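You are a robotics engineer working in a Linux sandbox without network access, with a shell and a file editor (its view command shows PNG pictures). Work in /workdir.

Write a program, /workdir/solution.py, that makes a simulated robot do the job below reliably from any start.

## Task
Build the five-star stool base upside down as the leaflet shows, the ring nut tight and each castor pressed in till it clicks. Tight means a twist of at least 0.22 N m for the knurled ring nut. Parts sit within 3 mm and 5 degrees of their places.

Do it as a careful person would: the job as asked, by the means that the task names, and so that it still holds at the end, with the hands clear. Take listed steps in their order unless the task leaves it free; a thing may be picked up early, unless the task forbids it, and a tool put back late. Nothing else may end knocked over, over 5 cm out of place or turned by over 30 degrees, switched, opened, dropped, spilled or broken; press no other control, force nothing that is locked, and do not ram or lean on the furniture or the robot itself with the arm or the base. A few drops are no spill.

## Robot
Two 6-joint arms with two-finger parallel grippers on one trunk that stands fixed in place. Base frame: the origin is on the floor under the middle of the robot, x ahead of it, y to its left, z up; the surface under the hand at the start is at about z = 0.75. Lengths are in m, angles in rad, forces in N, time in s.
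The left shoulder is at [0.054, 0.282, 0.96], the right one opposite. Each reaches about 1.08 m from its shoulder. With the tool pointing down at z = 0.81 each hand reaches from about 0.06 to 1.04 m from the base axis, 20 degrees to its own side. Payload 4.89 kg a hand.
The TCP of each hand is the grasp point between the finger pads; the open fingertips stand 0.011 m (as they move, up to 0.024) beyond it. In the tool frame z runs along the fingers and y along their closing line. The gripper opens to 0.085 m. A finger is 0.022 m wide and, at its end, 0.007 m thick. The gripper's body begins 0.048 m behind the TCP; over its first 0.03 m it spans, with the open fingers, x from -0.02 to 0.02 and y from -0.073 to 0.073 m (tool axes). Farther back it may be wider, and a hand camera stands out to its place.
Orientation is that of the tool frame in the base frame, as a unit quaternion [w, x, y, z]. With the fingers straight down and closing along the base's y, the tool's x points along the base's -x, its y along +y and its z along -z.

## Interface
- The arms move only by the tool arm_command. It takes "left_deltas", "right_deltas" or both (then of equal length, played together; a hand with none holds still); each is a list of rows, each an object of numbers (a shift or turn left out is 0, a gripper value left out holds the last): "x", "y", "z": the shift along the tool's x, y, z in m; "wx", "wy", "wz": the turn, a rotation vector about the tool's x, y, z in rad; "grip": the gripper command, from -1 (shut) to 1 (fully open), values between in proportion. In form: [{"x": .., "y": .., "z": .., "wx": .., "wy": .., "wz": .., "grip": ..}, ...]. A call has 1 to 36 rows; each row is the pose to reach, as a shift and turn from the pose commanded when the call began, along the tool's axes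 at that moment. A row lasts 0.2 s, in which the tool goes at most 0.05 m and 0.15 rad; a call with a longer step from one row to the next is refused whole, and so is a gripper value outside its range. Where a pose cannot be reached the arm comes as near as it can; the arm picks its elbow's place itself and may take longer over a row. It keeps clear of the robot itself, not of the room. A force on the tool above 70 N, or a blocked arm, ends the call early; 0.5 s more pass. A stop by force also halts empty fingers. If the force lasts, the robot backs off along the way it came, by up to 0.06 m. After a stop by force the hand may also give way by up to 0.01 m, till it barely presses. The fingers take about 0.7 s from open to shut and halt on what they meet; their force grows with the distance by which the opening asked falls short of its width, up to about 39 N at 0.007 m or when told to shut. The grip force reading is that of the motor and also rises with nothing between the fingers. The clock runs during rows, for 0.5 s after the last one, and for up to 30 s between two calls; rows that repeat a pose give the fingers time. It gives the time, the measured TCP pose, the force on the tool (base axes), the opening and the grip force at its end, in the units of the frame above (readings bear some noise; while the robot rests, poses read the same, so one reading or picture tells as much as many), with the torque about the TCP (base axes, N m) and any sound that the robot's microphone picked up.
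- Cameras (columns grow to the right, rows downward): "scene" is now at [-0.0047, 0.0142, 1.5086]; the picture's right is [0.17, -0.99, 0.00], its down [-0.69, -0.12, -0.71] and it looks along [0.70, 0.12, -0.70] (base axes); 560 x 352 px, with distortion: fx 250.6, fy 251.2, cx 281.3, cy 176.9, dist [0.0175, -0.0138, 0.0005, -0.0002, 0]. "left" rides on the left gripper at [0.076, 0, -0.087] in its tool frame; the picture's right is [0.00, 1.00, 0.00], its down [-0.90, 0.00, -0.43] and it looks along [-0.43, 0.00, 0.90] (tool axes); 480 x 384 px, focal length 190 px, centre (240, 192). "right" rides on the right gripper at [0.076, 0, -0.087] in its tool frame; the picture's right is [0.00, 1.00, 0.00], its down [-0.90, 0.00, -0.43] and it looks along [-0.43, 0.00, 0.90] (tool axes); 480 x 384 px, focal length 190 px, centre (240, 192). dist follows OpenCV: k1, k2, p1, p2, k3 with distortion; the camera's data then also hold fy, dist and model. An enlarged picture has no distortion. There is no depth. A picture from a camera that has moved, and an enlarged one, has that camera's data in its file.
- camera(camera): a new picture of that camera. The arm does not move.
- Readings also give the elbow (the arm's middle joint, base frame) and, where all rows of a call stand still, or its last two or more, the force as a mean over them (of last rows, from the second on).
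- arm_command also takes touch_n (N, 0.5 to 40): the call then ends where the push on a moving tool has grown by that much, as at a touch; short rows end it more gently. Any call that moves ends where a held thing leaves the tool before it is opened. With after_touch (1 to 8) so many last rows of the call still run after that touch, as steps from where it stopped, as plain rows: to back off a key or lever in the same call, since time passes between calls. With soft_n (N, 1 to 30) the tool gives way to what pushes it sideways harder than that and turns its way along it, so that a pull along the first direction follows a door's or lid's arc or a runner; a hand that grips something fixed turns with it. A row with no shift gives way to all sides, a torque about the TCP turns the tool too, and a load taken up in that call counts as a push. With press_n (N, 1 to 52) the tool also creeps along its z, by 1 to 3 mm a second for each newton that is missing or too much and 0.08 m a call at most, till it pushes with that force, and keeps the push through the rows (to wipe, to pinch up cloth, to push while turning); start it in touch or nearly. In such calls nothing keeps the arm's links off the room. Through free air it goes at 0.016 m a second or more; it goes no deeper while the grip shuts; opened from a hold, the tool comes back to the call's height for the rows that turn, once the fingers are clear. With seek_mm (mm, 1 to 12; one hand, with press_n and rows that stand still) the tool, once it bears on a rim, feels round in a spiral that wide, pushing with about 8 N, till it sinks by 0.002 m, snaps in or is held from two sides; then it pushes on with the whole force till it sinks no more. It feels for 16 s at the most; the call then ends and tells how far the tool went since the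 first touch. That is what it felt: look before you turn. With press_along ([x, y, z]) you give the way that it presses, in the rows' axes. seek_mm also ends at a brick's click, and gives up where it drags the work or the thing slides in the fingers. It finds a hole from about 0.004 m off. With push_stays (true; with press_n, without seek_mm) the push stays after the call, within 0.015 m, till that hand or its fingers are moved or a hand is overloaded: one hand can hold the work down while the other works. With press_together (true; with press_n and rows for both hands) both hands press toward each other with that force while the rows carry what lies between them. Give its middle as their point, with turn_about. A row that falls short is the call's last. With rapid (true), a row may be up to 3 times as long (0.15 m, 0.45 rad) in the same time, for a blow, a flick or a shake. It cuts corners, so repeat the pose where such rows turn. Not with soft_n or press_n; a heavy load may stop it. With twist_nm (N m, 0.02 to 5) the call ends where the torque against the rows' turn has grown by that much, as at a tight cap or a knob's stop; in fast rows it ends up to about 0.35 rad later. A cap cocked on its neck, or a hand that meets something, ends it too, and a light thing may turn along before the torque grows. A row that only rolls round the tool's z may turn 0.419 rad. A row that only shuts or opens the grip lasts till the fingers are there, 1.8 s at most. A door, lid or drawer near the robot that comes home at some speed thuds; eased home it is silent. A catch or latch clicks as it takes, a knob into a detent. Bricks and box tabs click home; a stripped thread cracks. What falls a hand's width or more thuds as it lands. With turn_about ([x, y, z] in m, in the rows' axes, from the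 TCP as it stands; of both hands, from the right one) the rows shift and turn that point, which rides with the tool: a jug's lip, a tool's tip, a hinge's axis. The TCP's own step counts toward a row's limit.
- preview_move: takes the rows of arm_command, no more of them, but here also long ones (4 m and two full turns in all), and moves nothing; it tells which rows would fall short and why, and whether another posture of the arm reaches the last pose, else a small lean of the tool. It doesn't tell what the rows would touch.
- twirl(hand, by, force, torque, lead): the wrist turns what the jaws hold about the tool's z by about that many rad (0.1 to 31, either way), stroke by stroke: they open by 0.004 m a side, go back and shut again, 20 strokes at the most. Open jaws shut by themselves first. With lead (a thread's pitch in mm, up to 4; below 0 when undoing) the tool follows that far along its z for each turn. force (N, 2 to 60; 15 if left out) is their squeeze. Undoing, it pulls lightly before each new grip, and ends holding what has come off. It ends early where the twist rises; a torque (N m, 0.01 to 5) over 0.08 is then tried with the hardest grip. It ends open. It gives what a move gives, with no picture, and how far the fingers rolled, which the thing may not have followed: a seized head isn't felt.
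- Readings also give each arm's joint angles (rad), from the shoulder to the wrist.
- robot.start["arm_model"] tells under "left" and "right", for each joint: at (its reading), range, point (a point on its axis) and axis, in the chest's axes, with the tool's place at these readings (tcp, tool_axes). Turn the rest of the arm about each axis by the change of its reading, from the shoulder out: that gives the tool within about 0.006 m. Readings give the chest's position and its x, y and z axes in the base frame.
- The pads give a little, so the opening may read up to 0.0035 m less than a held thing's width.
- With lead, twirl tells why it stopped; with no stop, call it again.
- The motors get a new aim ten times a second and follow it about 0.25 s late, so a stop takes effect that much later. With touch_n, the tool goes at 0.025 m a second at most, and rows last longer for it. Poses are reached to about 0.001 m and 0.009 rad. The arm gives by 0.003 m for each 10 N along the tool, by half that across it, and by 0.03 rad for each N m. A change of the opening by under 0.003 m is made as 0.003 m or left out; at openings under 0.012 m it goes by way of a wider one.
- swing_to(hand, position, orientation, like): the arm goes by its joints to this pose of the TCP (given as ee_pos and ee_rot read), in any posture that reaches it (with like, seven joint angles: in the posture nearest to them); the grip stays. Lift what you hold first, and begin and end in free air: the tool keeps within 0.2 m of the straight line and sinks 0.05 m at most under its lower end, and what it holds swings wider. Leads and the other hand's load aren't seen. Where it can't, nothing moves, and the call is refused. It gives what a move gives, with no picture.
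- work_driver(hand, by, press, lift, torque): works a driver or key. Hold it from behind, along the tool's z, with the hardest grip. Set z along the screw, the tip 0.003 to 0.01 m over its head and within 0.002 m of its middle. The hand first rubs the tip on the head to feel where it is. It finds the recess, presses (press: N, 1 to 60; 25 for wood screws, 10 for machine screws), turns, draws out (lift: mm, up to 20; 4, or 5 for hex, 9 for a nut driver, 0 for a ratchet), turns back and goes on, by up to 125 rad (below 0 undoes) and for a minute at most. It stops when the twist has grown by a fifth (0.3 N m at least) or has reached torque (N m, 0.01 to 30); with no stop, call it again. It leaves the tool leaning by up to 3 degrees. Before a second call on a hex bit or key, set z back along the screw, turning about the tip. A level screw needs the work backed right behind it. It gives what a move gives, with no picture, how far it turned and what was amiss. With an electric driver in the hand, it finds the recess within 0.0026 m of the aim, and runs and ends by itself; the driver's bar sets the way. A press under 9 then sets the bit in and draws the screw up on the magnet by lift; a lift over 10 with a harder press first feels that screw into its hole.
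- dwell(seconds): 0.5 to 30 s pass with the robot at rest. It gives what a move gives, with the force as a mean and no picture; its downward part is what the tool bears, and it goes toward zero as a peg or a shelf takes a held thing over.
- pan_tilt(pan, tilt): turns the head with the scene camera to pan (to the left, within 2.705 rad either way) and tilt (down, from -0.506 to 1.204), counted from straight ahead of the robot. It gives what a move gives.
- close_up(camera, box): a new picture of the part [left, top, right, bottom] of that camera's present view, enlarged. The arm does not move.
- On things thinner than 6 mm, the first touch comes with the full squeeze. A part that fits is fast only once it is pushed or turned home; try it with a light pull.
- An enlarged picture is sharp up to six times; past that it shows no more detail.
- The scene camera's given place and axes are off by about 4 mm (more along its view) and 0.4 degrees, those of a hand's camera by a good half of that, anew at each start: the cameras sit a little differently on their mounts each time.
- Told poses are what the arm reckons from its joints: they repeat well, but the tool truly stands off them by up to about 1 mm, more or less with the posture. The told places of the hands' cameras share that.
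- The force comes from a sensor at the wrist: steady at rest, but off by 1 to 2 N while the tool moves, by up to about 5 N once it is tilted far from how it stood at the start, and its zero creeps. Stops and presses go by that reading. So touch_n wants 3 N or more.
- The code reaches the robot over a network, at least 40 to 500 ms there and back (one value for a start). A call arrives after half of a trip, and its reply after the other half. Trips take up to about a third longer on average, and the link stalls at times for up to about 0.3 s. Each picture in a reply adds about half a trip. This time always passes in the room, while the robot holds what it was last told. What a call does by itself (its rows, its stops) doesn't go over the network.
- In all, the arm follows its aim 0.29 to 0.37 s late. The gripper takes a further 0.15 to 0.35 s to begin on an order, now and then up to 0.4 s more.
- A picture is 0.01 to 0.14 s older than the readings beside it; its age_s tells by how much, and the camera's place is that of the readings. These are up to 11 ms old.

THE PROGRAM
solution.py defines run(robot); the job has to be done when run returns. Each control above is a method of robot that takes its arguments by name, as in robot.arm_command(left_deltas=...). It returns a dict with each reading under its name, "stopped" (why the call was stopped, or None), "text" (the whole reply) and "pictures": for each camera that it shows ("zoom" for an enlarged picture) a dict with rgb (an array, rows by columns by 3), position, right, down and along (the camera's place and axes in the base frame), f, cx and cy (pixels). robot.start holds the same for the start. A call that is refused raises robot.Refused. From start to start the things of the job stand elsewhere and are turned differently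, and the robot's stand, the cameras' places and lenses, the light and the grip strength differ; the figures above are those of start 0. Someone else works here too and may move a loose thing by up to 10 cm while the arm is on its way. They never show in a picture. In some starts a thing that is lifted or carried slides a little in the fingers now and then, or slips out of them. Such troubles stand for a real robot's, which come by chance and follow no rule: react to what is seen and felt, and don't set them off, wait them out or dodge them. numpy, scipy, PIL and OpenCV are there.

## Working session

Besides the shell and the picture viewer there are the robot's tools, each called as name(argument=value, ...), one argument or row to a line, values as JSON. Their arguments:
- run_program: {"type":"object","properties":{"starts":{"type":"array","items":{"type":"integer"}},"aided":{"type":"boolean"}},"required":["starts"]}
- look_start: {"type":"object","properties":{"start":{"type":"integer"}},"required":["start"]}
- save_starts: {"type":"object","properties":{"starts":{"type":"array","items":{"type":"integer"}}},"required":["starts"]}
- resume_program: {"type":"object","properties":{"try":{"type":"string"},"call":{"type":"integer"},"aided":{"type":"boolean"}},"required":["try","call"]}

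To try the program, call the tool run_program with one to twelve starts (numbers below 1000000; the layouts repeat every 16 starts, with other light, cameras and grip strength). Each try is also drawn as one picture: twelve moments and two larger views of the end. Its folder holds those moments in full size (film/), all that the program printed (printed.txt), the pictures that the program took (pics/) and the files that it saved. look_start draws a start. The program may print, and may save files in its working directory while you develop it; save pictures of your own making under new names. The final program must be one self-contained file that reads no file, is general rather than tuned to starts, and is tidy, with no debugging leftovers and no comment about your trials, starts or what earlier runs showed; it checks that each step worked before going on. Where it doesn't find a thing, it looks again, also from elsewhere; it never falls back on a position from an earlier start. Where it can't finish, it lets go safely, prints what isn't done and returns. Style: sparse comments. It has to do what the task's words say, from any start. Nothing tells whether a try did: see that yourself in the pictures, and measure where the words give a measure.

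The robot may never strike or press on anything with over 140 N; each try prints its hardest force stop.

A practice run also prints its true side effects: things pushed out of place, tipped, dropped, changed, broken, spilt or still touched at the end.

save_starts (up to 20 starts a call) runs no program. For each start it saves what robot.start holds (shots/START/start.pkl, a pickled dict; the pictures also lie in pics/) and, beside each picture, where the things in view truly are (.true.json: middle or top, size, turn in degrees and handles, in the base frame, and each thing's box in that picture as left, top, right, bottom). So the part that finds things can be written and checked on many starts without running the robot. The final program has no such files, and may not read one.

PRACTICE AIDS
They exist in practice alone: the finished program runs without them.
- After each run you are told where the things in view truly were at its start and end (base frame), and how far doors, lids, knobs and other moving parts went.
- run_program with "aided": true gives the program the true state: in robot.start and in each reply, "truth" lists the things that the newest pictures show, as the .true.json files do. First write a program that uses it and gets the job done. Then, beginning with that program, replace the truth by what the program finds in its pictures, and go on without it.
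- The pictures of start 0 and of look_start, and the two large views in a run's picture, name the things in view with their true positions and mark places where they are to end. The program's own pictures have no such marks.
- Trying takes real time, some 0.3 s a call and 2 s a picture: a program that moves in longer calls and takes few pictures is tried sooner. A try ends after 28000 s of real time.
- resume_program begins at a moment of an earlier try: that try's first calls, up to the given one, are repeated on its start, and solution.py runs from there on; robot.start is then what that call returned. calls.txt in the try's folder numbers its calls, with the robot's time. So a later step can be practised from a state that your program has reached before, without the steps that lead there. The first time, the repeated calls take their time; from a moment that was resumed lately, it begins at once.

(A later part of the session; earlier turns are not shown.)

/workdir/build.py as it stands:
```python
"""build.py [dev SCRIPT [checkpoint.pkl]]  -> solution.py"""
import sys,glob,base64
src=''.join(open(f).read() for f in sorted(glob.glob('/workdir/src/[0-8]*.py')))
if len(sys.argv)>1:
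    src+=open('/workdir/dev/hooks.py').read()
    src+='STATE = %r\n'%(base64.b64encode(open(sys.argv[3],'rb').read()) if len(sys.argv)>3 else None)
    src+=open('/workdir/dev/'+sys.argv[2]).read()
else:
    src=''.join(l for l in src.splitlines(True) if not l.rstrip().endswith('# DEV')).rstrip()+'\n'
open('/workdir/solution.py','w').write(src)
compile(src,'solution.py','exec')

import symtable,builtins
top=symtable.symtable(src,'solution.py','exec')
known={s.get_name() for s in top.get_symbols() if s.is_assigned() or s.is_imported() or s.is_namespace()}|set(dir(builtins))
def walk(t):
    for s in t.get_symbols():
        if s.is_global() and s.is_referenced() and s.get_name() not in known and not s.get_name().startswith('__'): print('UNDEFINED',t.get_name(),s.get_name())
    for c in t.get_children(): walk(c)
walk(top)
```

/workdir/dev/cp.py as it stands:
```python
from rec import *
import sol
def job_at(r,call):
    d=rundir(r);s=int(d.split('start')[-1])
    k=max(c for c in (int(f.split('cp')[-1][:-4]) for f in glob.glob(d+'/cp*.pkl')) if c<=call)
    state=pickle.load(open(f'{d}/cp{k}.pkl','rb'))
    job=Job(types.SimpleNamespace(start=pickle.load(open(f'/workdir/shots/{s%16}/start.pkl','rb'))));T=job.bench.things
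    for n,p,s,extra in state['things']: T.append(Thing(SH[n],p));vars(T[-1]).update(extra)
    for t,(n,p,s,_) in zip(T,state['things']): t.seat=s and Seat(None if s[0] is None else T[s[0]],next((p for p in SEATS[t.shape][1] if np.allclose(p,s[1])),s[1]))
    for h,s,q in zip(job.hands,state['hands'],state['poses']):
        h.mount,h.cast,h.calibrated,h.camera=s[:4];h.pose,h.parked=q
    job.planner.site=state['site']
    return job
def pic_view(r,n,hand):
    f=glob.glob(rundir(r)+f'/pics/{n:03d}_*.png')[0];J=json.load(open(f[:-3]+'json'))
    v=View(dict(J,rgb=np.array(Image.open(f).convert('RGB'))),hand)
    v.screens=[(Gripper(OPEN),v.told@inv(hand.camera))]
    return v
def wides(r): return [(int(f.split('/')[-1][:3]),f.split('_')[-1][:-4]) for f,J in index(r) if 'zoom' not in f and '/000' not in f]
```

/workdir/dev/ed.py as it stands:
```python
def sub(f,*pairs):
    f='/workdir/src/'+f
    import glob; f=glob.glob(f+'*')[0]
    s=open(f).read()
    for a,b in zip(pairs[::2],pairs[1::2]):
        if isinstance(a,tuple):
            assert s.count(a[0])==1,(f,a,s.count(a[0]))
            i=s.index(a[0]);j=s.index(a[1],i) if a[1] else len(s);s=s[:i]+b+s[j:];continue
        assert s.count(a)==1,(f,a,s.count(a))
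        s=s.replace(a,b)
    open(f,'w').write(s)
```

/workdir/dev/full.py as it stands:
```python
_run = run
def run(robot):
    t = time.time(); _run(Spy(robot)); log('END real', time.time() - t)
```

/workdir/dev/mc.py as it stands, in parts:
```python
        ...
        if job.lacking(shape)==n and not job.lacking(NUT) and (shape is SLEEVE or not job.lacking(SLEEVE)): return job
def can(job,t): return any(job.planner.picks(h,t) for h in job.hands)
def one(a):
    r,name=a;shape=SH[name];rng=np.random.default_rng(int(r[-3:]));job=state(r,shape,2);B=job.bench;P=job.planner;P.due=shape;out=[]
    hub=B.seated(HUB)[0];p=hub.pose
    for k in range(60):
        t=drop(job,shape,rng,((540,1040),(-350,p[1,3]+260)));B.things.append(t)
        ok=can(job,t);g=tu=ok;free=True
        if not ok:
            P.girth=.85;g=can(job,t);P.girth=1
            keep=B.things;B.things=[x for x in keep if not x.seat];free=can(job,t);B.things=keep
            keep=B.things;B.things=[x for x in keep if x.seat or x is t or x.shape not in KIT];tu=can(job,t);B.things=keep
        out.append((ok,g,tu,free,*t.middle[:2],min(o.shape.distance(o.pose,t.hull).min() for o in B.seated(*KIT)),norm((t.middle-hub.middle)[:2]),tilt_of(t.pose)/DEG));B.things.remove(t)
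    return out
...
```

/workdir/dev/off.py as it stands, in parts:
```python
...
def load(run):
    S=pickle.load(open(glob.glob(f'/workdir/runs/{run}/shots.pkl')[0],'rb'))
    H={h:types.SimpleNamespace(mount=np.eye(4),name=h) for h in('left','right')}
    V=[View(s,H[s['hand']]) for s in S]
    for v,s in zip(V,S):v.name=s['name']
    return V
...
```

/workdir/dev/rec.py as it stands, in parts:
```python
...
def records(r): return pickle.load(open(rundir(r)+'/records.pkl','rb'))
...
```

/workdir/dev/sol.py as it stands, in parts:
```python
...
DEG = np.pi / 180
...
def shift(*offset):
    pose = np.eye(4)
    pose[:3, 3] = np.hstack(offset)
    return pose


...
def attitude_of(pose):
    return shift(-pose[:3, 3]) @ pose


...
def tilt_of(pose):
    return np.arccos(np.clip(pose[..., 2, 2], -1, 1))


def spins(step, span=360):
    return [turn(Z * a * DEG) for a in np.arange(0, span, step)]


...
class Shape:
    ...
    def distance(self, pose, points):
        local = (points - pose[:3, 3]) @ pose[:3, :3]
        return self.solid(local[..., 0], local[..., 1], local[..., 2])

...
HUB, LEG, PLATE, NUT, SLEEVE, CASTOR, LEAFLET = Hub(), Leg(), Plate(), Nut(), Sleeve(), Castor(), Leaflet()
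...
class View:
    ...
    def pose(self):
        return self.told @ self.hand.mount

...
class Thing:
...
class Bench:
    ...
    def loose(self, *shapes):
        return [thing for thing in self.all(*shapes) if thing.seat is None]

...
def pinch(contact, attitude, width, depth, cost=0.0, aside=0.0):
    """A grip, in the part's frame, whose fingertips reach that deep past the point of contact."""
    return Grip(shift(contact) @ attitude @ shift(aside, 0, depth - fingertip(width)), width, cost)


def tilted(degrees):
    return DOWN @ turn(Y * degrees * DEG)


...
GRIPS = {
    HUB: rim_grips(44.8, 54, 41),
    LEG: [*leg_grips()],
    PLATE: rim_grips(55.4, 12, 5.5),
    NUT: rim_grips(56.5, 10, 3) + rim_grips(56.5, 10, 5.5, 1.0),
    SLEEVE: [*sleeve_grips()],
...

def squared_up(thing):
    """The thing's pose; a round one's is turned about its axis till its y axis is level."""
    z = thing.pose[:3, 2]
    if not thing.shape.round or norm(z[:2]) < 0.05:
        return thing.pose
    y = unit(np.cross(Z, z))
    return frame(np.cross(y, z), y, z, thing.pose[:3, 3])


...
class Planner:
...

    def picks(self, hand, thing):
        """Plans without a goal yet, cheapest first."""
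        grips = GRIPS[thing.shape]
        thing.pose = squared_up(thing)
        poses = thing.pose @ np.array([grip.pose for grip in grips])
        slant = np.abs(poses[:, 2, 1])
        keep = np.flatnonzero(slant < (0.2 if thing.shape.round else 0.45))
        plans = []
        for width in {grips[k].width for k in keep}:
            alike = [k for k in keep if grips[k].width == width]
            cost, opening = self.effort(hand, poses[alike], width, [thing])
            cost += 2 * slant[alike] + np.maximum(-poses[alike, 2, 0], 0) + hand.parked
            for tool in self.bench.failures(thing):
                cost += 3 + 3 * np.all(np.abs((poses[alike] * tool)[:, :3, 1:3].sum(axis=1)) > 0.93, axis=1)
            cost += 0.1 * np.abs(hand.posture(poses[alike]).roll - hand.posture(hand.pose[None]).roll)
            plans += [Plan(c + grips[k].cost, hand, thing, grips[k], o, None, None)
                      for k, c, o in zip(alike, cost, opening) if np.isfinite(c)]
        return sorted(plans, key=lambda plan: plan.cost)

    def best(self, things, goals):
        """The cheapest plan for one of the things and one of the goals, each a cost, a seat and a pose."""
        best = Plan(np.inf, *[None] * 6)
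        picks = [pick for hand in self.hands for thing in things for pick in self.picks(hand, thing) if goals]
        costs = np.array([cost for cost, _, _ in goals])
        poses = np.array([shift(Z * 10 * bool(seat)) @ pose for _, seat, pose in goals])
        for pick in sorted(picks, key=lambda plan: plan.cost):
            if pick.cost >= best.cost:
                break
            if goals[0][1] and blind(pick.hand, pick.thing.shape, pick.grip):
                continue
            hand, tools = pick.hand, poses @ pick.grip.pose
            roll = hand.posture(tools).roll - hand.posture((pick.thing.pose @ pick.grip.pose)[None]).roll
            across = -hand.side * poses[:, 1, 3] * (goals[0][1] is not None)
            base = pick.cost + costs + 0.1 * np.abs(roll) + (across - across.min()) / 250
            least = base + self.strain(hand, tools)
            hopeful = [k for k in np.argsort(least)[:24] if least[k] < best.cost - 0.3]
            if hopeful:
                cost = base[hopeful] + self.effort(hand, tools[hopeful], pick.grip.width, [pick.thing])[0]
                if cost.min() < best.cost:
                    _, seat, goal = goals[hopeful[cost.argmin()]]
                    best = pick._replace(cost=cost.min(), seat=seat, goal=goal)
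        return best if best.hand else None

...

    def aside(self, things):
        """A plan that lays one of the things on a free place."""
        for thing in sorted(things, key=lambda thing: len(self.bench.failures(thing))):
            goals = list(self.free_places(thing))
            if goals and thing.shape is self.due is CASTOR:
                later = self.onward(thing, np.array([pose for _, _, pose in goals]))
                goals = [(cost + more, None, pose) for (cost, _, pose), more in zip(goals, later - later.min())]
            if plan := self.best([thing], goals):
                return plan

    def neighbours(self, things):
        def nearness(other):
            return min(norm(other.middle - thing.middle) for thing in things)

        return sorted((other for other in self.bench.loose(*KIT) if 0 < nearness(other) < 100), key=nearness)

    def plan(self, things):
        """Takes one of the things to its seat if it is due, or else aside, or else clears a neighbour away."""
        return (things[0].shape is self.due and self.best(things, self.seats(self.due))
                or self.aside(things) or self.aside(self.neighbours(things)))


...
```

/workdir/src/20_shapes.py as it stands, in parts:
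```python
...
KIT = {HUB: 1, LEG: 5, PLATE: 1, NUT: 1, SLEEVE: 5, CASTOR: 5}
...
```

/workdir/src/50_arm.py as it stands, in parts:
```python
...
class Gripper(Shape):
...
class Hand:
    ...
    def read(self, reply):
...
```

View /workdir/runs/051_start142/film.png

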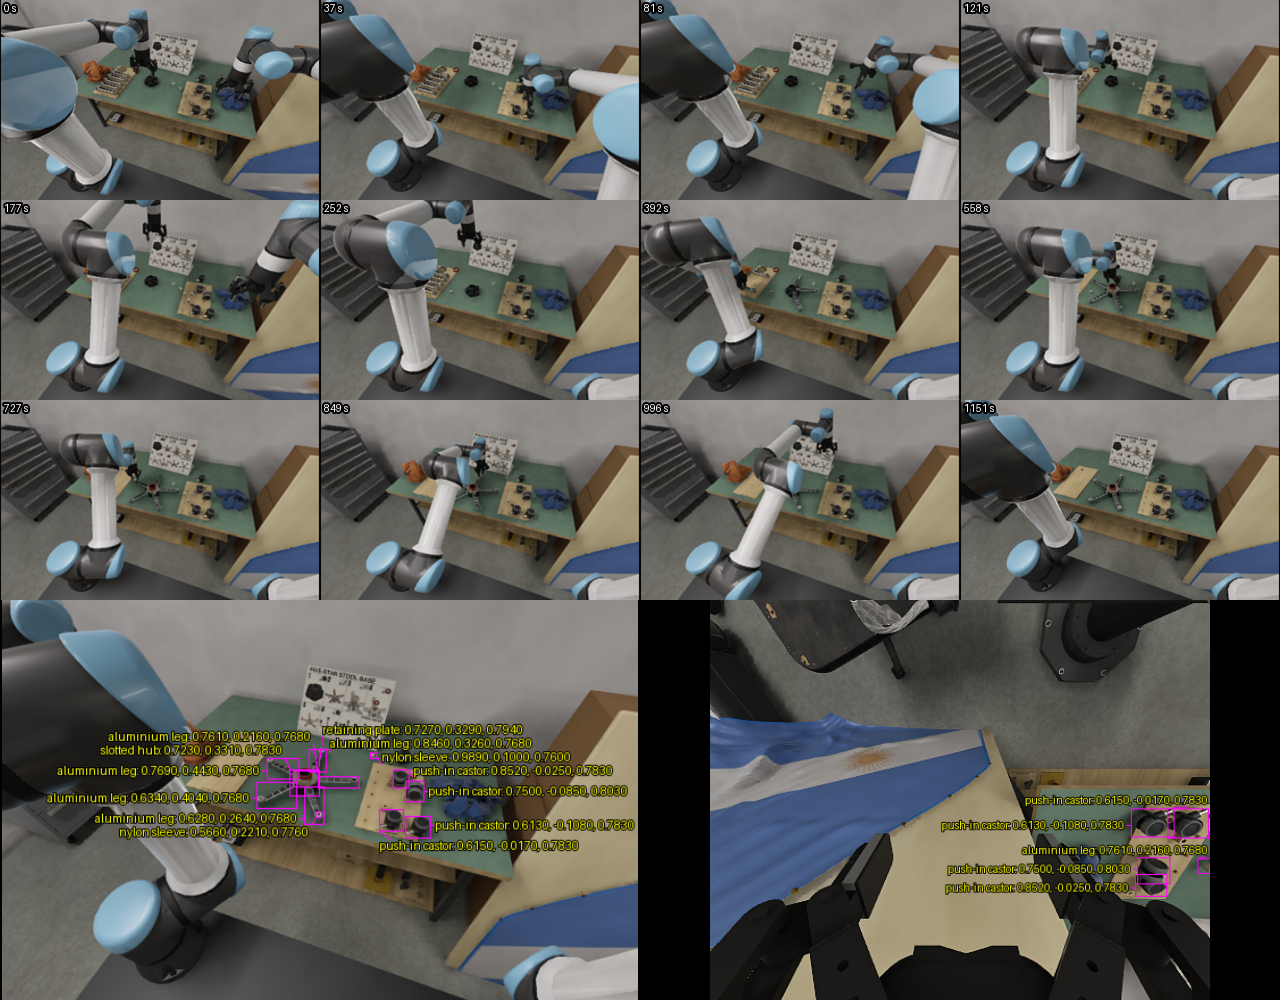

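```bash
cd /workdir && sed -n 48,100p src/20_shapes.py; cd dev; python3 -c "
from off import *
for s in KIT: print(s.name,len(s.hull),s.radius)"
```

```text
    after which it looks much the same, ups are the axes that may stand plumb. Its stroke is how far it goes into
    its seat; the fingers may leave it proud by so much. Lifted by itself it pulls less than its heft, in N."""
    RAY = np.cumsum(np.geomspace(0.8, 5, 48)).astype(np.float32)
    blunt = flanks = profile = twins = ()
    round, ups = False, (Z,)
    rests = yaws = (np.eye(4),)
    landings = [(np.eye(4), 0)]
    tumbles = [spin @ turn(Y * tilt * DEG) for tilt in range(0, 181, 20)
               for spin in spins(360 / (1 + int(17 * np.sin(tilt * DEG))))]
    grain, cover, stroke, proud, heft = 3.0, 0.25, 0.0, 3.0, 3.6

    def __init__(self):
        self.edges = np.vstack(self.edges)
        self.middle = np.array(self.middle, float)
        self.radius = norm(self.edges[:, :3] - self.middle, axis=1).max()
        _, first = np.unique(self.edges[:, :3] // 7, axis=0, return_index=True)
        self.hull = self.edges[first, :3]
        self.sketches = {}

    def hides(self, points, eye):
        points = points.astype(np.float32)
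        ray = unit(eye.astype(np.float32) - points)
        steps = self.RAY[self.RAY < 1.5 * self.radius]
        x, y, z = (points[:, k, None] + ray[:, k, None] * steps for k in range(3))
        return (self.solid(x, y, z) < -0.2).any(axis=1)

    def outline(self, eye):
        """The edges that show from a point given in the part's own frame."""
        edges = [*self.profile] if self.profile and unit(eye - self.middle)[2] < 0.4 else [self.edges]
        for edge in self.blunt:
            edges.append(edge[self.solid(*(edge[:, :3] + 1.5 * unit(edge[:, :3] - eye)).T) > -0.15])
        for pose, radius, low, high in self.flanks:
            x, y, _ = apply(inv(pose), eye)
            half = np.arccos(min(radius / (np.hypot(x, y) + 1e-9), 1))
            for side in (-half, half):
                foot = radius * level(np.arctan2(y, x) + side)
                edge = placed(pose, [line(foot + Z * low, foot + Z * high, spacing=1.2)])
                edges.append(edge[self.solid(*edge[:, :3].T) < 0.5])
        edges = np.vstack(edges)
        edges = edges[np.abs((unit(eye - edges[:, :3]) * edges[:, 3:]).sum(axis=1)) < 0.96]
        return edges[~self.hides(edges[:, :3], eye)]

    def sketch(self, eye):
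        """A thinned outline, shared between nearby viewpoints."""
        offset = eye - self.middle
        key = (*np.round(unit(offset) * 6).astype(int), round(2 * np.log(norm(offset))))
        if key not in self.sketches:
            edges = self.outline(eye)
            edges = edges if len(edges) > 20 else self.edges
            self.sketches[key] = edges[np.linspace(0, len(edges) - 1, 110).astype(int)]
        return self.sketches[key]

    def distance(self, pose, points):
hub 232 69.45408778516527
leg 140 92.53448498287393
retaining plate 116 49.47122901242702
ring nut 84 29.15131043366662
sleeve 40 16.329421300217593
castor 180 61.511381060743545
```

```bash
cd /workdir/dev && cat > e1.py <<'E'
from ed import sub
sub('60','''def squared_up(thing):''','''def proper_grips(thing):
    return GRIPS[thing.shape]


def makeshift_grips(thing):
    """Grips on any two opposite corners, for a part that lies where no proper grip gets at it."""
    points = np.vstack([thing.shape.edges, *thing.shape.blunt])[:, :3]
    for spin, tilt, side in product(spins(10), range(-54, 55, 9), (0, -1, 1)):
        attitude = inv(attitude_of(thing.pose)) @ spin @ tilted(tilt)
        a, b = (points[np.argmax(points @ attitude[:3, 1] * sign)] for sign in (-1, 1))
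        x, width, z = np.abs((b - a) @ attitude[:3, :3])
        if width < 72 and x < 16 and np.hypot(x, z) < 0.5 * width:
            cost = abs(side) + 6 * np.hypot(x, z) / width
            grip = pinch((a + b) / 2, attitude, round(width), z / 2 + 2, cost, side * (8 - x / 2))
            if Gripper(width + 4).distance(grip.pose, thing.shape.hull).min() > 0:
                yield grip


def squared_up(thing):''',
'''    def picks(self, hand, thing):
        """Plans without a goal yet, cheapest first."""
        grips = GRIPS[thing.shape]
        thing.pose = squared_up(thing)
        poses = thing.pose @ np.array([grip.pose for grip in grips])
''','''    def picks(self, hand, thing, grips_for):
        """Plans without a goal yet, cheapest first."""
        thing.pose = squared_up(thing)
        grips = list(grips_for(thing))
        poses = thing.pose @ np.reshape([grip.pose for grip in grips], (-1, 4, 4))
''',
"def best(self, things, goals):","def best(self, things, goals, grips_for=proper_grips):",
"        picks = [pick for hand in self.hands for thing in things for pick in self.picks(hand, thing) if goals]\n",
"        picks = [pick for hand, thing in product(self.hands, things)\n                 if goals for pick in self.picks(hand, thing, grips_for)]\n",
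"def aside(self, things):","def aside(self, things, grips_for=proper_grips):",
"self.best([thing], goals):","self.best([thing], goals, grips_for):",
"or self.aside(things) or self.aside(self.neighbours(things)))","or self.aside(things) or self.aside(self.neighbours(things)) or self.aside(things, makeshift_grips))")
E
python3 e1.py && python3 - <<'E'
s=open('mc.py').read()
s=s.replace("def can(job,t): return any(job.planner.picks(h,t) for h in job.hands)","def can(job,t,g=proper_grips): return any(job.planner.picks(h,t,g) for h in job.hands)\ndef any_(job,t): return can(job,t) or can(job,t,makeshift_grips)")
s=s.replace("P.girth=.85;g=can(job,t);P.girth=1","g=bool(P.aside([t],makeshift_grips))").replace("free=can(job,t)","free=any_(job,t)").replace("tu=can(job,t)","tu=any_(job,t)")
open('mc.py','w').write(s)
E
time python3 mc.py castor sleeve
```

```text
castor 600 ok, girth, no neighbours, no star [0.96 0.97 0.98 0.99]
[[0, 0, 0, 0, 784, -344, 396, 678, 90], [0, 0, 0, 1, 828, 473, 7, 174, 108], [0, 0, 0, 0, 838, -349, 413, 691, 90], [0, 0, 0, 1, 982, 159, 4, 257, 73], [0, 0, 0, 1, 983, 66, 19, 275, 90], [0, 0, 0, 1, 986, 70, 20, 277, 90], [0, 0, 0, 1, 1003, 88, 54, 288, 108], [0, 0, 0, 1, 1015, 246, 17, 282, 73], [0, 0, 0, 1, 1018, 227, 23, 296, 108], [0, 0, 0, 0, 1019, -279, 312, 586, 90], [0, 0, 0, 0, 1033, 28, 167, 366, 90], [0, 0, 0, 0, 1036, 38, 109, 331, 90], [0, 0, 0, 0, 1039, 31, 159, 359, 90]]
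sleeve 600 ok, girth, no neighbours, no star [0.92 0.98 1.   0.99]
[[0, 0, 0, 1, 770, 184, 2, 75, 80], [0, 0, 0, 1, 803, 213, 9, 85, 80]]
real	1m53.681s
user	3m9.534s
sys	0m2.480s
```

```bash
cd /workdir/dev && cat > t124.py <<'E'
from cp import *
sol.log=lambda *a:None
job=job_at('050_start124',600);B=job.bench;P=job.planner;P.due=CASTOR
R=[r for r in records('050_start124') if r['shape']=='castor' and r['score']>.6][-1]
c=B.loose(CASTOR)[0];c.pose=R['pose']
t=time.process_time();G=list(makeshift_grips(c));print(len(G),time.process_time()-t)
p=P.plan([c]);print(p and (p.cost,p.hand.name,p.opening,p.grip.width,p.goal[:3,3],180-tilt_of(c.pose@p.grip.pose)/DEG),time.process_time()-t)
for s in KIT:
    t=Thing(s,shift(600,0,750));print(s.name,len(list(makeshift_grips(t))),len(P.picks(job.left,t,makeshift_grips)))
E
python3 t124.py; cd .. && python3 build.py dev full.py
```

```text
42 0.05826042399999998
None 6.822362151
hub 0 0
leg 78 0
retaining plate 0 0
ring nut 1404 109
sleeve 1404 364
castor 723 292
```

run_program(
  starts=[142,140,136],
  aided=true,
)

```text
start 142: the program ran to its end; ended at 1275 s after 620 calls; force stops 0; side effects: none; picture: runs/052_start142/film.png
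truly, at the start (base frame, m): slotted hub middle [0.835, 0.383, 0.783], turned 99.0 degrees; aluminium leg middle [0.611, 0.681, 0.777], turned -91.0 degrees; nylon sleeve middle [0.777, 0.021, 0.771], turned 62.0 degrees; aluminium leg middle [0.667, 0.68, 0.777], turned -91.0 degrees; nylon sleeve middle [0.705, 0.035, 0.771], turned 23.0 degrees; aluminium leg middle [0.723, 0.679, 0.777], turned -91.0 degrees; nylon sleeve middle [0.763, 0.082, 0.771], turned 11.0 degrees; aluminium leg middle [0.779, 0.678, 0.777], turned -91.0 degrees; nylon sleeve middle [0.865, 0.192, 0.762], turned -33.0 degrees; aluminium leg middle [0.835, 0.677, 0.777], turned -91.0 degrees; nylon sleeve middle [0.821, 0.123, 0.762], turned 151.0 degrees; retaining plate middle [0.927, 0.721, 0.767], turned -91.0 degrees; push-in castor middle [0.613, -0.108, 0.783], turned 27.0 degrees; push-in castor middle [0.615, -0.017, 0.783], turned 30.0 degrees; push-in castor middle [0.75, -0.085, 0.803], turned -90.0 degrees; push-in castor middle [0.852, -0.025, 0.783], turned -81.0 degrees
truly, at the end (base frame, m): slotted hub middle [0.725, 0.332, 0.783], turned 87.0 degrees; aluminium leg middle [0.774, 0.442, 0.768], turned 68.0 degrees; nylon sleeve middle [0.579, 0.456, 0.776], turned 110.0 degrees; aluminium leg middle [0.638, 0.408, 0.768], turned 140.0 degrees; nylon sleeve middle [0.776, 0.142, 0.776], turned 40.0 degrees; aluminium leg middle [0.629, 0.268, 0.768], turned -148.0 degrees; nylon sleeve middle [0.564, 0.228, 0.776], turned 9.0 degrees; aluminium leg middle [0.848, 0.323, 0.768], turned -4.0 degrees; nylon sleeve middle [0.924, 0.317, 0.776], turned -20.0 degrees; aluminium leg middle [0.758, 0.215, 0.768], turned -76.0 degrees; nylon sleeve middle [0.803, 0.512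, 0.776], turned 172.0 degrees; retaining plate middle [0.729, 0.33, 0.794], turned -124.0 degrees; push-in castor middle [0.551, 0.219, 0.81], turned -148.0 degrees; push-in castor middle [0.568, 0.466, 0.81], turned 140.0 degrees; push-in castor middle [0.808, 0.527, 0.81], turned 71.0 degrees; push-in castor middle [0.939, 0.316, 0.81], turned -6.0 degrees
Trying again: a leg slipped out of the fingers.
The base is built.

start 140: the program ran to its end; ended at 1268 s after 607 calls; force stops 0; side effects: none; picture: runs/052_start140/film.png
truly, at the start (base frame, m): slotted hub middle [0.79, 0.138, 0.783], turned -25.0 degrees; aluminium leg middle [0.608, 0.475, 0.777], turned -90.0 degrees; nylon sleeve middle [0.607, -0.183, 0.771], turned -74.0 degrees; aluminium leg middle [0.664, 0.475, 0.777], turned -90.0 degrees; nylon sleeve middle [0.773, -0.073, 0.76], turned 157.0 degrees; aluminium leg middle [0.72, 0.476, 0.777], turned -90.0 degrees; nylon sleeve middle [0.567, -0.106, 0.762], turned -33.0 degrees; aluminium leg middle [0.776, 0.476, 0.777], turned -90.0 degrees; nylon sleeve middle [0.988, -0.115, 0.762], turned -104.0 degrees; aluminium leg middle [0.832, 0.476, 0.777], turned -90.0 degrees; nylon sleeve middle [0.836, -0.118, 0.771], turned 50.0 degrees; retaining plate middle [0.922, 0.522, 0.767], turned -90.0 degrees; push-in castor middle [0.565, -0.301, 0.782], turned -22.0 degrees; push-in castor middle [0.751, -0.213, 0.783], turned -169.0 degrees; push-in castor middle [0.754, -0.307, 0.783], turned 12.0 degrees; push-in castor middle [0.82, -0.213, 0.803], turned -90.0 degrees
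truly, at the end (base frame, m): slotted hub middle [0.721, 0.132, 0.783], turned -58.0 degrees; aluminium leg middle [0.625, 0.206, 0.768], turned 141.0 degrees; aluminium leg middle [0.761, 0.241, 0.768], turned 69.0 degrees; nylon sleeve middle [0.789, 0.312, 0.776], turned 114.0 degrees; aluminium leg middle [0.837, 0.123, 0.768], turned -3.0 degrees; nylon sleeve middle [0.913, 0.118, 0.776], turned -6.0 degrees; aluminium leg middle [0.748, 0.014, 0.768], turned -75.0 degrees; nylon sleeve middle [0.554, 0.024, 0.776], turned -85.0 degrees; aluminium leg middle [0.618, 0.065, 0.768], turned -147.0 degrees; nylon sleeve middle [0.767, -0.059, 0.776], turned 53.0 degrees; retaining plate middle [0.717, 0.13, 0.794], turned -124.0 degrees; push-in castor middle [0.555, 0.264, 0.81], turned 140.0 degrees; push-in castor middle [0.541, 0.016, 0.81], turned -147.0 degrees; push-in castor middle [0.795, 0.326, 0.81], turned 68.0 degrees; push-in castor middle [0.771, -0.074, 0.81], turned -75.0 degrees; push-in castor middle [0.928, 0.117, 0.81], turned -3.0 degrees
The base is built.

start 136: the program ran to its end; ended at 1074 s after 592 calls; force stops 0; side effects: none; picture: runs/052_start136/film.png
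truly, at the start (base frame, m): slotted hub middle [0.76, 0.262, 0.783], turned 96.0 degrees; aluminium leg middle [0.632, 0.628, 0.777], turned -90.0 degrees; nylon sleeve middle [0.554, 0.023, 0.76], turned -105.0 degrees; aluminium leg middle [0.688, 0.628, 0.777], turned -90.0 degrees; nylon sleeve middle [0.649, 0.052, 0.762], turned 20.0 degrees; aluminium leg middle [0.744, 0.628, 0.777], turned -90.0 degrees; nylon sleeve middle [0.722, 0.0, 0.771], turned -82.0 degrees; aluminium leg middle [0.8, 0.629, 0.777], turned -90.0 degrees; nylon sleeve middle [0.85, 0.099, 0.762], turned -14.0 degrees; aluminium leg middle [0.856, 0.629, 0.777], turned -90.0 degrees; nylon sleeve middle [0.89, 0.03, 0.771], turned 171.0 degrees; retaining plate middle [1.011, 0.683, 0.765], turned 100.0 degrees; push-in castor middle [0.549, -0.072, 0.778], turned -11.0 degrees; push-in castor middle [0.639, -0.043, 0.783], turned 8.0 degrees; push-in castor middle [0.723, -0.139, 0.783], turned 25.0 degrees; push-in castor middle [0.819, -0.063, 0.803], turned -90.0 degrees
truly, at the end (base frame, m): slotted hub middle [0.727, 0.28, 0.783], turned 86.0 degrees; aluminium leg middle [0.76, 0.163, 0.768], turned -76.0 degrees; nylon sleeve middle [0.779, 0.09, 0.776], turned -99.0 degrees; aluminium leg middle [0.64, 0.357, 0.768], turned 139.0 degrees; nylon sleeve middle [0.926, 0.265, 0.776], turned 45.0 degrees; aluminium leg middle [0.777, 0.39, 0.768], turned 68.0 degrees; nylon sleeve middle [0.583, 0.406, 0.776], turned -42.0 degrees; aluminium leg middle [0.85, 0.271, 0.768], turned -4.0 degrees; nylon sleeve middle [0.805, 0.46, 0.776], turned 8.0 degrees; aluminium leg middle [0.63, 0.216, 0.768], turned -148.0 degrees; nylon sleeve middle [0.566, 0.177, 0.776],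 turned 176.0 degrees; retaining plate middle [0.732, 0.28, 0.794], turned 31.0 degrees; push-in castor middle [0.942, 0.265, 0.81], turned -3.0 degrees; push-in castor middle [0.783, 0.075, 0.81], turned -75.0 degrees; push-in castor middle [0.552, 0.168, 0.81], turned -148.0 degrees; push-in castor middle [0.811, 0.475, 0.81], turned 68.0 degrees
The base is built.
```

```bash
cd /workdir && grep -H "STOP" runs/0[345]*/log.txt | grep -v -E "TOUCH|left the tool|torque|twist" | cut -c1-260 | head -20; echo; grep -E "carry|SETBACK|press|straight|heft.*HEAVY" runs/052_start140/log.txt | cut -c1-150 | tail -48
```

```text
[74 t144 c45] carry sleeve right cost 4.61 [772.75 -69.51 760.4 ] to spot [655.97 290.38 749.7 ] tilts 29.61 50.0
[86 t167 c47] carry hub right cost 1.01 [787.86 133.68 787.02] to spot [715.97 130.38 750.  ] tilts 10.0 10.0
[101 t203 c47] carry leg left cost 0.58 [831.78 477.51 786.83] to seat [715.97 130.38 750.  ] tilts 0.0 0.0
[118 t231 c49] carry leg left cost 0.65 [775.92 477.11 786.82] to seat [717.14 130.39 749.41] tilts 0.0 0.0
[138 t263 c51] carry leg left cost 0.76 [719.62 476.88 786.84] to seat [717.19 130.6  749.24] tilts 0.0 0.0
[154 t293 c54] carry leg left cost 1.39 [663.95 476.46 786.72] to seat [717.5  131.28 749.14] tilts 0.0 0.0
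[172 t329 c56] carry leg left cost 1.56 [608.07 476.23 786.77] to seat [717.05 130.76 748.98] tilts 0.0 0.0
[192 t367 c58] carry retaining plate left cost 1.17 [922.87 522.66 768.29] to seat [716.29 130.17 785.11] tilts 0.0 0.0
[209 t395 c61] carry ring nut left cost 2.89 [1001.29  309.74  757.86] to seat [716.72 130.07 801.62] tilts 20.0 20.0
[289 t590 c67] carry sleeve left cost 0.64 [656.13 292.74 764.31] to seat [786.45 311.53 763.58] tilts 0.0 0.0
[306 t617 c69] carry sleeve left cost 0.67 [ 607.56 -183.33  772.44] to seat [567.37 249.16 763.23] tilts 0.0 0.0
[324 t645 c71] carry sleeve left cost 1.27 [ 567.81 -106.31  763.91] to seat [912.82 121.73 763.17] tilts 10.0 10.0
[345 t686 c73] carry sleeve right cost 0.65 [ 835.97 -117.92  772.83] to seat [772.84 -56.71 763.36] tilts 0.0 0.0
[361 t709 c75] carry sleeve right cost 2.26 [ 988.58 -115.1   763.71] to seat [558.2   22.56 762.84] tilts 20.0 20.0
[377 t738 c76] carry castor right cost 1.12 [ 819.6  -214.1   817.83] to seat [770.88 -57.62 767.34] tilts 2.18 0.0
[390 t760 c78]   press 12 [ 0.57 -0.31  3.55] [ 0.7 -0.4 10. ]
[391 t762 c78]   press 20 [ 0.5  -0.82  2.55] [-3.5 -4.  19.8]
[395 t774 c80] carry castor right cost 5.16 [ 747.4  -197.9   781.63] to seat [555.49  21.34 767.26] tilts 42.0 51.04
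[418 t830 c83]   press 12 [ 0.84 -1.79  5.11] [-3.4  1.5 13.2]
[419 t833 c83]   press 20 [ 0.9  -1.86  5.11] [-4.5  2.2 19.9]
[420 t835 c83]   press 26 [ 1.1  -2.06  5.01] [-6.2  2.8 26.7]
[421 t837 c83]   press 32 [ 0.5  -1.66  3.91] [-7.2  3.9 31.5]
[428 t862 c84] carry castor right cost 5.8 [ 930.76 -239.27  781.65] to seat [913.18 122.52 767.26] tilts 42.0 48.0
[460 t939 c87]   press 12 [ 0.44 -0.67  5.38] [-1.9  0.  11.5]
[461 t941 c87]   press 20 [ 0.14 -0.57  4.38] [-3.1  0.  19.7]
[468 t965 c88] carry castor right cost 5.64 [ 560.04 -315.67  778.45] to seat [564.91 250.26 767.58] tilts 48.56 48.0
[491 t1019 c90]   press 12 [-1.09  0.74  5.45] [-2.5  0.1 11.8]
[492 t1021 c90]   press 20 [-1.09  0.54  5.35] [-3.   1.  21.1]
[493 t1023 c90]   press 26 [-0.87  0.49  5.25] [-4.   1.4 25.9]
[494 t1025 c90]   press 32 [-1.49  1.14  4.45] [-7.7  1.8 31.7]
[501 t1051 c98] carry castor right cost 4.8 [ 757.05 -322.5   781.57] to spot [707.95   0.87 774.5 ] tilts 0.0 0.0
[516 t1094 c100] carry castor left cost 5.13 [657.09 -30.05 773.02] to seat [784.6  312.94 767.52] tilts 42.0 51.04
[537 t1138 c102]   press 12 [0.83 1.88 5.41] [-3.   0.  12.9]
[538 t1141 c102]   press 20 [1.04 2.02 5.31] [-2.7  0.5 18.5]
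[539 t1143 c102]   press 26 [0.56 2.05 4.41] [-6.   0.3 25.1]
[556 t1170 c105]   straight 1.48 [-0.3  -1.38 16.81]
[565 t1190 c105]   straight 1.76 [-1.27  1.69 16.75]
[574 t1210 c105]   straight 1.34 [-2.5  -1.27 17.84]
[582 t1226 c105]   straight 1.49 [-0.1   0.4  17.08]
[590 t1242 c105]   straight 1.57 [-3.24  0.89 17.49]
```

```bash
cd /workdir && cat > dev/seq.py <<'E'
import sys,json,glob,numpy as np
d='/workdir/runs/'+sys.argv[1];lo,hi=(int(a) for a in sys.argv[2:4])
L=[l.split() for l in open(d+'/calls.txt') if l[0].isdigit()]
out='';t0=0;last=None
for n,t,_,k in L:
    n=int(n);t=float(t)
    if lo<=n<=hi:
        if k=='arm_command': out+=f' {t-t0:.0f}'
        else:
            f=glob.glob(f'{d}/pics/{n:03d}_*.json')
            J=json.load(open([x for x in f if 'true' not in x][0])) if f else None
            if J:
                a,r,dn=(np.array(J[k]) for k in('along','right','down'));z=.9*a-.43*dn;x=-.43*a-.9*dn
                p=np.array(J['position'])*1000-76*x+87*z
                if last is None or np.linalg.norm(p-last)>70: out+=f'\n{n} {p.round().astype(int)}'
                last=p
            out+=' C'
    t0=t
print(out)
E
python3 dev/seq.py 051_start140 70 610
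```

```text
 5 4 5
73 [ 645 -121 1208] C 2 3 2 2 4 C 2 1 1 1 4 C 2 3 2 2 3 C 2 2 2 1 4 4 4 5
100 [659 273 803] C 2 3 2 2 4 C 2
108 [783 131 873] C 2 2 2 2 1 C 4 C 2 3 2 2 4 C 2 C 2 2 2 2 1 C 5 C 2 3 2 2 5 C 2 C 2 2 2 1 1 C 6 C 2 3 2 2 7 C 2 C 2 2 2 2 1
162 [719 488 852] C 8 C 2 3 2 2 8 2
171 [824 129 820] C 2 1 C 2 2 2 2 1
180 [663 488 849] C 5 C 2 3 2 2 4 C 2 C 2 1 2 2 1 C 4 C 1 3 2 2 4 C 2 1 C 2 1 1 1 1 2 1 3 C 2 2 8 1 1 2 1 8 3
226 [720 131 846] C 2 2 8 1 1 2 1 8 3 C 2 2 7 3 2 1 8 3 C 2 1 2 1 8 4 2 1 3 C 5 6 C 1 2 2 6 C 2 1 1 2 2 1 1 1 1 2 1 2 1 5 4 6 C 5 C 2 3 2 2 3 C 2 C 2 2 2 2 1 C 5 C 2 3 1 2 4 C 2 C 2 2 2 1 1 C 4 C 2 3 2 2 2 C 2 1 1
324 [ 740  131 1127] C 2 2 2 2 1 C 4 4 4 4 C 2 3 2 2 2 C 2
343 [ 606 -185  855] C 2 1 2 2 1 1 C 4 C 2 3 2 2 4 C 2 1 2 1 5 4 4 4 C 2 3 2 2 3 C 2 1
376 [560  21 853] C 2 1 2 2 1 C 5 4 4 5 C 2 3 2 2 2 C 2 C 3 1 1 2 2 1 2 2 2 1 8 C 3 3 2 2 5 C 2 1 C 3 1 1 C 3 C 3 1 2 2 1 5 4 4 8 C 1 3 2 2 2 2 2 2 2 1 7 4 4 8 C 2 3 2 2 6 C 3 C 2 2 1 2 1 5 4 4 5 C 1 3 2 6 2 1 7 C 1 3 2 1 2 2 2 1 5 4 4 7 C 2 3 2 2 6 C 2 C 3 2 2 2 1 4 4 4 4 C 1 3 2 3 2 2 2 2 2 1 10 4 4 4 C 6 3 2 2 8 C 3 1 2 1 3 C 2 3 2 2 6 C 2 C 3 1 2 2 2 1 5 4 4 6 C 1 3 2 3 2 2 2 2 2 1 2 1 5 C C C C C C C 4 C 1 3 2 1 2 1 4 C 1 3 2 1 2 1 8 2 C 1 3 2 1 1 2 1 2 1 6 C C C C C C C 4 4
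```

```bash
cd /workdir && ls runs/051_start140/pics | grep png | head -12 | tr '\n' ' '; ls runs/051_start140/pics | grep -c png; grep -c -v arm_command runs/051_start140/calls.txt; head -8 runs/051_start140/calls.txt; cat runs/051_start140/pics/$(ls runs/051_start140/pics | grep json | sed -n 60p) | cut -c1-600
```

```text
000_left.png 000_right.png 000_scene.png 002_left.png 003_zoom.png 004_zoom.png 005_zoom.png 006_zoom.png 009_right.png 010_zoom.png 011_zoom.png 012_zoom.png 156
153
1 3.1 s arm_command
2 3.3 s camera
3 3.6 s close_up
4 3.9 s close_up
5 4.2 s close_up
6 4.5 s close_up
7 7.7 s arm_command
8 7.9 s camera
{"position": [0.6909, 0.1145, 0.9181], "right": [0.5882, -0.8087, 0.0047], "down": [-0.73, -0.5286, 0.4333], "along": [-0.348, -0.2583, -0.9012], "f": 190.2, "cx": 240.0, "cy": 192.0, "age_s": 0.098}
```

```bash
cd /workdir && python3 - <<'E'
s=open('dev/seq.py').read()
s=s.replace("out='';","P=dict(zip([int(l[0]) for l in L if l[3]!='arm_command'],[f[:-3]+'json' for f in sorted(glob.glob(d+'/pics/*.png'),key=lambda f:int(f.split('/')[-1].split('_')[0])) if '/000' not in f]))\nout='';").replace("f=glob.glob(f'{d}/pics/{n:03d}_*.json')","f=[P[n]]").replace("out+=f'\\n{n} ","out+=f'\\n{n}/p{f[0].split(\"/\")[-1][:3]} ")
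open('dev/seq.py','w').write(s)
E
python3 dev/seq.py 051_start140 70 610
```

```text
 5 4 5
73/p093 [771 -56 836] C 2 3 2 2 4
79/p100 [659 273 803] C 2 1 1 1 4
85/p108 [783 131 873] C 2 3 2 2 3
91/p115 [713 130 834] C 2 2 2 1 4 4 4 5
100/p126 [829 490 848] C 2 3 2 2 4
106/p133 [630  69 832] C 2 C 2 2 2 2 1 C 4
116/p144 [773 491 849] C 2 3 2 2 4
122/p151 [750  30 833] C 2 C 2 2 2 2 1 C 5
132/p162 [719 488 852] C 2 3 2 2 5
138/p168 [825 129 830] C 2 C 2 2 2 1 1 C 6
148/p180 [663 488 849] C 2 3 2 2 7
154/p187 [753 231 831] C 2 C 2 2 2 2 1 C 8
164/p198 [604 489 848] C 2 3 2 2 8 2
171/p206 [635 194 832] C 2 1 C 2 2 2 2 1 C 5
182/p217 [921 524 844] C 2 3 2 2 4
188/p224 [718 133 859] C 2 C 2 1 2 2 1 C 4
198/p235 [1000  315  830] C 1 3 2 2 4
204/p241 [717 138 856] C 2 1 C 2 1 1 1 1 2 1 3 C 2 2 8 1 1 2 1 8 3 C 2 2 8 1 1 2 1 8 3 C 2 2 7 3 2 1 8 3 C 2 1 2 1 8 4 2 1 3
255/p297 [ 739  131 1128] C 5 6
258/p300 [769 -32 843] C 1 2 2 6
263/p306 [722 132 843] C 2 1 1 2 2 1 1 1 1 2 1 2 1 5 4 6
280/p324 [ 740  131 1127] C 5
282/p326 [658 290 846] C 2 3 2 2 3
288/p332 [791 313 840] C 2 C 2 2 2 2 1 C 5
298/p343 [ 606 -185  855] C 2 3 1 2 4
304/p349 [572 249 841] C 2 C 2 2 2 1 1 C 4
314/p359 [ 567 -108  844] C 2 3 2 2 2
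320/p366 [563  23 840] C 2 1 1 C 2 2 2 2 1 C 4 4 4 4
335/p381 [ 835 -118  857] C 2 3 2 2 2
341/p388 [776 -54 842] C 2 C 2 1 2 2 1 1 C 4
352/p399 [ 979 -116  845] C 2 3 2 2 4
358/p406 [668 285 809] C 2 1 2 1 5 4 4 4 C 2 3 2 2 3
373/p421 [914 125 840] C 2 1 C 2 1 2 2 1 C 5 4 4 5
387/p436 [ 822 -195  884] C 2 3 2 2 2
393/p442 [777 -54 868] C 2 C 3 1 1 2 2 1 2 2 2 1 8
407/p457 [ 740 -195  846] C 3 3 2 2 5
413/p463 [542  14 867] C 2 1 C 3 1 1 C 3 C 3 1 2 2 1 5 4 4 8 C 1 3 2 2 2 2 2 2 2 1 7 4 4 8
447/p499 [ 925 -240  845] C 2 3 2 2 6
453/p505 [897 125 866] C 3 C 2 2 1 2 1 5 4 4 5 C 1 3 2 6 2 1 7 C 1 3 2 1 2 2 2 1 5 4 4 7
486/p540 [ 545 -317  840] C 2 3 2 2 6
492/p546 [568 271 868] C 2 C 3 2 2 2 1 4 4 4 4 C 1 3 2 3 2 2 2 2 2 1 10 4 4 4
519/p575 [ 763 -325  843] C 6 3 2 2 8
525/p581 [874   9 803] C 3 1 2 1 3 C 2 3 2 2 6
537/p594 [772 319 867] C 2 C 3 1 2 2 2 1 5 4 4 6 C 1 3 2 3 2 2 2 2 2 1 2 1 5
564/p622 [ 740  131 1127] C C C C C C C 4
572/p630 [776 -54 888] C 1 3 2 1 2 1 4
580/p638 [560  26 890] C 1 3 2 1 2 1 8 2
589/p647 [570 253 889] C 1 3 2 1 1 2 1 2 1 6
600/p658 [ 742  133 1128] C C C C C C C 4 4
```

```bash
cd /workdir && sed -n '548,566p;589,600p' runs/051_start140/calls.txt | awk '{printf "%s:%.1f ", $1, $2-t; t=$2}'; cat > solution.py <<'E'
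def run(robot):
    s = robot.start
    print({k: v for k, v in s.items() if k in ('stopped', 'heard', 'clock', 'left_ee_pos', 'left_contact_force', 'left_wrist_torque', 'left_finger_gap')})
E
```

```text
548:1177.8 549:5.9 550:0.3 551:1.3 552:2.8 553:2.3 554:3.1 555:2.1 556:2.1 557:2.1 558:2.1 559:2.3 560:1.3 561:1.5 562:1.3 563:5.0 564:0.3 565:1.3 566:0.5 589:41.6 590:1.3 591:2.8 592:2.3 593:1.1 594:1.1 595:1.5 596:1.2 597:1.5 598:1.3 599:5.9 600:0.2 
```

resume_program(
  try="051_start140",
  call=560,
)

```text
start 140: the program ran to its end; ended at 1206 s after 0 calls; force stops 1, the hardest at 70 N; side effects: none; picture: runs/053_start140/film.png
truly, at the start (base frame, m): slotted hub middle [0.79, 0.138, 0.783], turned -25.0 degrees; aluminium leg middle [0.608, 0.475, 0.777], turned -90.0 degrees; nylon sleeve middle [0.607, -0.183, 0.771], turned -74.0 degrees; aluminium leg middle [0.664, 0.475, 0.777], turned -90.0 degrees; nylon sleeve middle [0.773, -0.073, 0.76], turned 157.0 degrees; aluminium leg middle [0.72, 0.476, 0.777], turned -90.0 degrees; nylon sleeve middle [0.567, -0.106, 0.762], turned -33.0 degrees; aluminium leg middle [0.776, 0.476, 0.777], turned -90.0 degrees; nylon sleeve middle [0.988, -0.115, 0.762], turned -104.0 degrees; aluminium leg middle [0.832, 0.476, 0.777], turned -90.0 degrees; nylon sleeve middle [0.836, -0.118, 0.771], turned 50.0 degrees; retaining plate middle [0.922, 0.522, 0.767], turned -90.0 degrees; push-in castor middle [0.565, -0.301, 0.782], turned -22.0 degrees; push-in castor middle [0.751, -0.213, 0.783], turned -169.0 degrees; push-in castor middle [0.754, -0.307, 0.783], turned 12.0 degrees; push-in castor middle [0.82, -0.213, 0.803], turned -90.0 degrees
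truly, at the end (base frame, m): slotted hub middle [0.725, 0.135, 0.783], turned -56.0 degrees; aluminium leg middle [0.628, 0.206, 0.768], turned 142.0 degrees; aluminium leg middle [0.763, 0.244, 0.768], turned 69.0 degrees; nylon sleeve middle [0.79, 0.315, 0.776], turned 129.0 degrees; aluminium leg middle [0.841, 0.127, 0.768], turned -2.0 degrees; nylon sleeve middle [0.559, 0.023, 0.776], turned -7.0 degrees; aluminium leg middle [0.754, 0.018, 0.768], turned -74.0 degrees; nylon sleeve middle [0.917, 0.124, 0.776], turned -97.0 degrees; aluminium leg middle [0.622, 0.065, 0.768], turned -146.0 degrees; nylon sleeve middle [0.775, -0.055, 0.776], turned 46.0 degrees; retaining plate middle [0.722, 0.133, 0.794], turned -121.0 degrees; push-in castor middle [0.555, 0.262, 0.81], turned 142.0 degrees; push-in castor middle [0.546, 0.014, 0.81], turned -146.0 degrees; push-in castor middle [0.795, 0.33, 0.81], turned 70.0 degrees; push-in castor middle [0.779, -0.07, 0.81], turned -73.0 degrees; push-in castor middle [0.932, 0.124, 0.81], turned -2.0 degrees
{'stopped': None, 'clock': 1205.5, 'left_ee_pos': [0.7896, 0.316, 0.8602], 'left_contact_force': [-0.3, -0.2, -0.8], 'left_wrist_torque': [0.02, -0.03, 0.0], 'left_finger_gap': 0.0661}
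```

resume_program(
  try="051_start140",
  call=417,
)

```text
start 140: the program ran to its end; ended at 839 s after 0 calls; force stops 1, the hardest at 70 N; side effects: kd castor2 is still touched; picture: runs/054_start140/film.png
truly, at the start (base frame, m): slotted hub middle [0.79, 0.138, 0.783], turned -25.0 degrees; aluminium leg middle [0.608, 0.475, 0.777], turned -90.0 degrees; nylon sleeve middle [0.607, -0.183, 0.771], turned -74.0 degrees; aluminium leg middle [0.664, 0.475, 0.777], turned -90.0 degrees; nylon sleeve middle [0.773, -0.073, 0.76], turned 157.0 degrees; aluminium leg middle [0.72, 0.476, 0.777], turned -90.0 degrees; nylon sleeve middle [0.567, -0.106, 0.762], turned -33.0 degrees; aluminium leg middle [0.776, 0.476, 0.777], turned -90.0 degrees; nylon sleeve middle [0.988, -0.115, 0.762], turned -104.0 degrees; aluminium leg middle [0.832, 0.476, 0.777], turned -90.0 degrees; nylon sleeve middle [0.836, -0.118, 0.771], turned 50.0 degrees; retaining plate middle [0.922, 0.522, 0.767], turned -90.0 degrees; push-in castor middle [0.565, -0.301, 0.782], turned -22.0 degrees; push-in castor middle [0.751, -0.213, 0.783], turned -169.0 degrees; push-in castor middle [0.754, -0.307, 0.783], turned 12.0 degrees; push-in castor middle [0.82, -0.213, 0.803], turned -90.0 degrees
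truly, at the end (base frame, m): slotted hub middle [0.725, 0.135, 0.783], turned -56.0 degrees; aluminium leg middle [0.628, 0.206, 0.768], turned 142.0 degrees; nylon sleeve middle [0.568, 0.252, 0.776], turned -36.0 degrees; aluminium leg middle [0.762, 0.244, 0.768], turned 70.0 degrees; nylon sleeve middle [0.789, 0.314, 0.776], turned 122.0 degrees; aluminium leg middle [0.841, 0.127, 0.768], turned -3.0 degrees; nylon sleeve middle [0.559, 0.022, 0.776], turned -26.0 degrees; aluminium leg middle [0.754, 0.018, 0.768], turned -74.0 degrees; nylon sleeve middle [0.917, 0.123, 0.776], turned -97.0 degrees; aluminium leg middle [0.622, 0.065, 0.768], turned -146.0 degrees; nylon sleeve middle [0.775, -0.055, 0.776], turned 46.0 degrees; retaining plate middle [0.722, 0.133, 0.794], turned -121.0 degrees; push-in castor middle [0.565, -0.301, 0.782], turned -22.0 degrees; push-in castor middle [0.544, 0.02, 0.833], turned -176.0 degrees; push-in castor middle [0.754, -0.307, 0.783], turned 12.0 degrees; push-in castor middle [0.779, -0.07, 0.81], turned -73.0 degrees
{'stopped': None, 'clock': 839.2, 'left_ee_pos': [0.409, 0.72, 1.1506], 'left_contact_force': [-0.4, -0.5, 0.0], 'left_wrist_torque': [0.05, -0.05, 0.0], 'left_finger_gap': 0.0325}
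```

```bash
cd /workdir && cat > solution.py <<'E'
def run(robot):
    s = robot.start
    print({k: v for k, v in s.items() if k in ('stopped', 'heard') or any(w in k for w in ('ee_pos', 'contact_force', 'finger_gap'))})
E
sed -n '100,417p' runs/051_start140/calls.txt | awk '{if($4=="arm_command") printf "%.1f ", $2-t; else printf "|%s ", $1; t=$2}'
```

```text
|100 1.6 2.8 2.4 1.8 4.2 |106 1.8 |108 1.7 1.5 2.3 1.5 1.4 |114 4.5 |116 1.5 2.8 2.1 1.9 4.1 |122 1.7 |124 1.6 1.5 2.1 1.9 1.2 |130 4.6 |132 1.5 2.8 2.2 1.8 5.1 |138 1.8 |140 1.8 1.5 2.4 1.4 1.3 |146 5.5 |148 2.3 2.9 1.5 1.9 6.9 |154 1.6 |156 1.7 1.5 2.2 1.5 1.3 |162 7.5 |164 1.5 2.7 1.8 1.8 8.2 1.8 |171 1.5 1.1 |174 1.7 1.5 2.2 1.5 1.3 |180 4.7 |182 1.5 2.8 2.4 1.8 4.2 |188 1.8 |190 1.8 1.4 2.0 2.3 1.2 |196 3.9 |198 1.4 2.8 2.4 1.9 3.5 |204 1.7 1.1 |207 1.7 1.0 1.1 1.3 1.3 1.5 1.3 3.0 |216 1.5 2.3 8.0 1.3 1.2 1.5 1.3 8.1 3.1 |226 1.5 2.2 8.1 1.3 1.3 1.5 1.3 8.1 3.1 |236 1.5 2.4 7.4 3.3 1.5 1.2 8.1 3.1 |245 1.5 1.0 2.2 1.1 8.0 3.8 1.5 1.2 3.3 |255 4.8 5.5 |258 1.4 2.1 1.5 6.3 |263 1.6 1.1 1.2 2.3 1.6 1.0 1.1 1.1 1.1 2.3 1.3 1.5 1.2 5.1 3.9 6.5 |280 5.3 |282 1.6 2.8 1.5 1.8 2.7 |288 1.5 |290 1.6 1.5 1.7 1.5 1.3 |296 5.1 |298 1.5 2.8 1.4 1.9 3.7 |304 1.5 |306 1.6 1.5 1.7 1.4 1.3 |312 4.3 |314 1.6 2.8 2.1 1.9 2.5 |320 1.6 1.0 1.1 |324 1.5 1.5 1.7 1.5 1.2 |330 4.3 3.8 3.9 4.3 |335 1.5 2.8 1.7 1.8 2.1 |341 1.6 |343 1.6 1.1 1.5 1.7 1.3 1.3 |350 4.1 |352 2.0 2.8 2.1 1.8 4.1 |358 1.5 1.2 1.7 1.3 4.9 3.8 4.0 4.0 |367 1.6 2.9 1.5 1.9 3.1 |373 1.5 1.1 |376 1.5 1.4 1.6 1.5 1.2 |382 5.1 3.9 3.9 4.9 |387 2.2 2.8 2.1 2.0 2.4 |393 2.5 |395 2.6 1.1 1.1 1.5 1.8 1.0 2.1 2.1 1.9 1.3 8.4 |407 2.8 2.7 2.1 1.9 5.0 |413 2.5 1.1 |416 2.6 
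```

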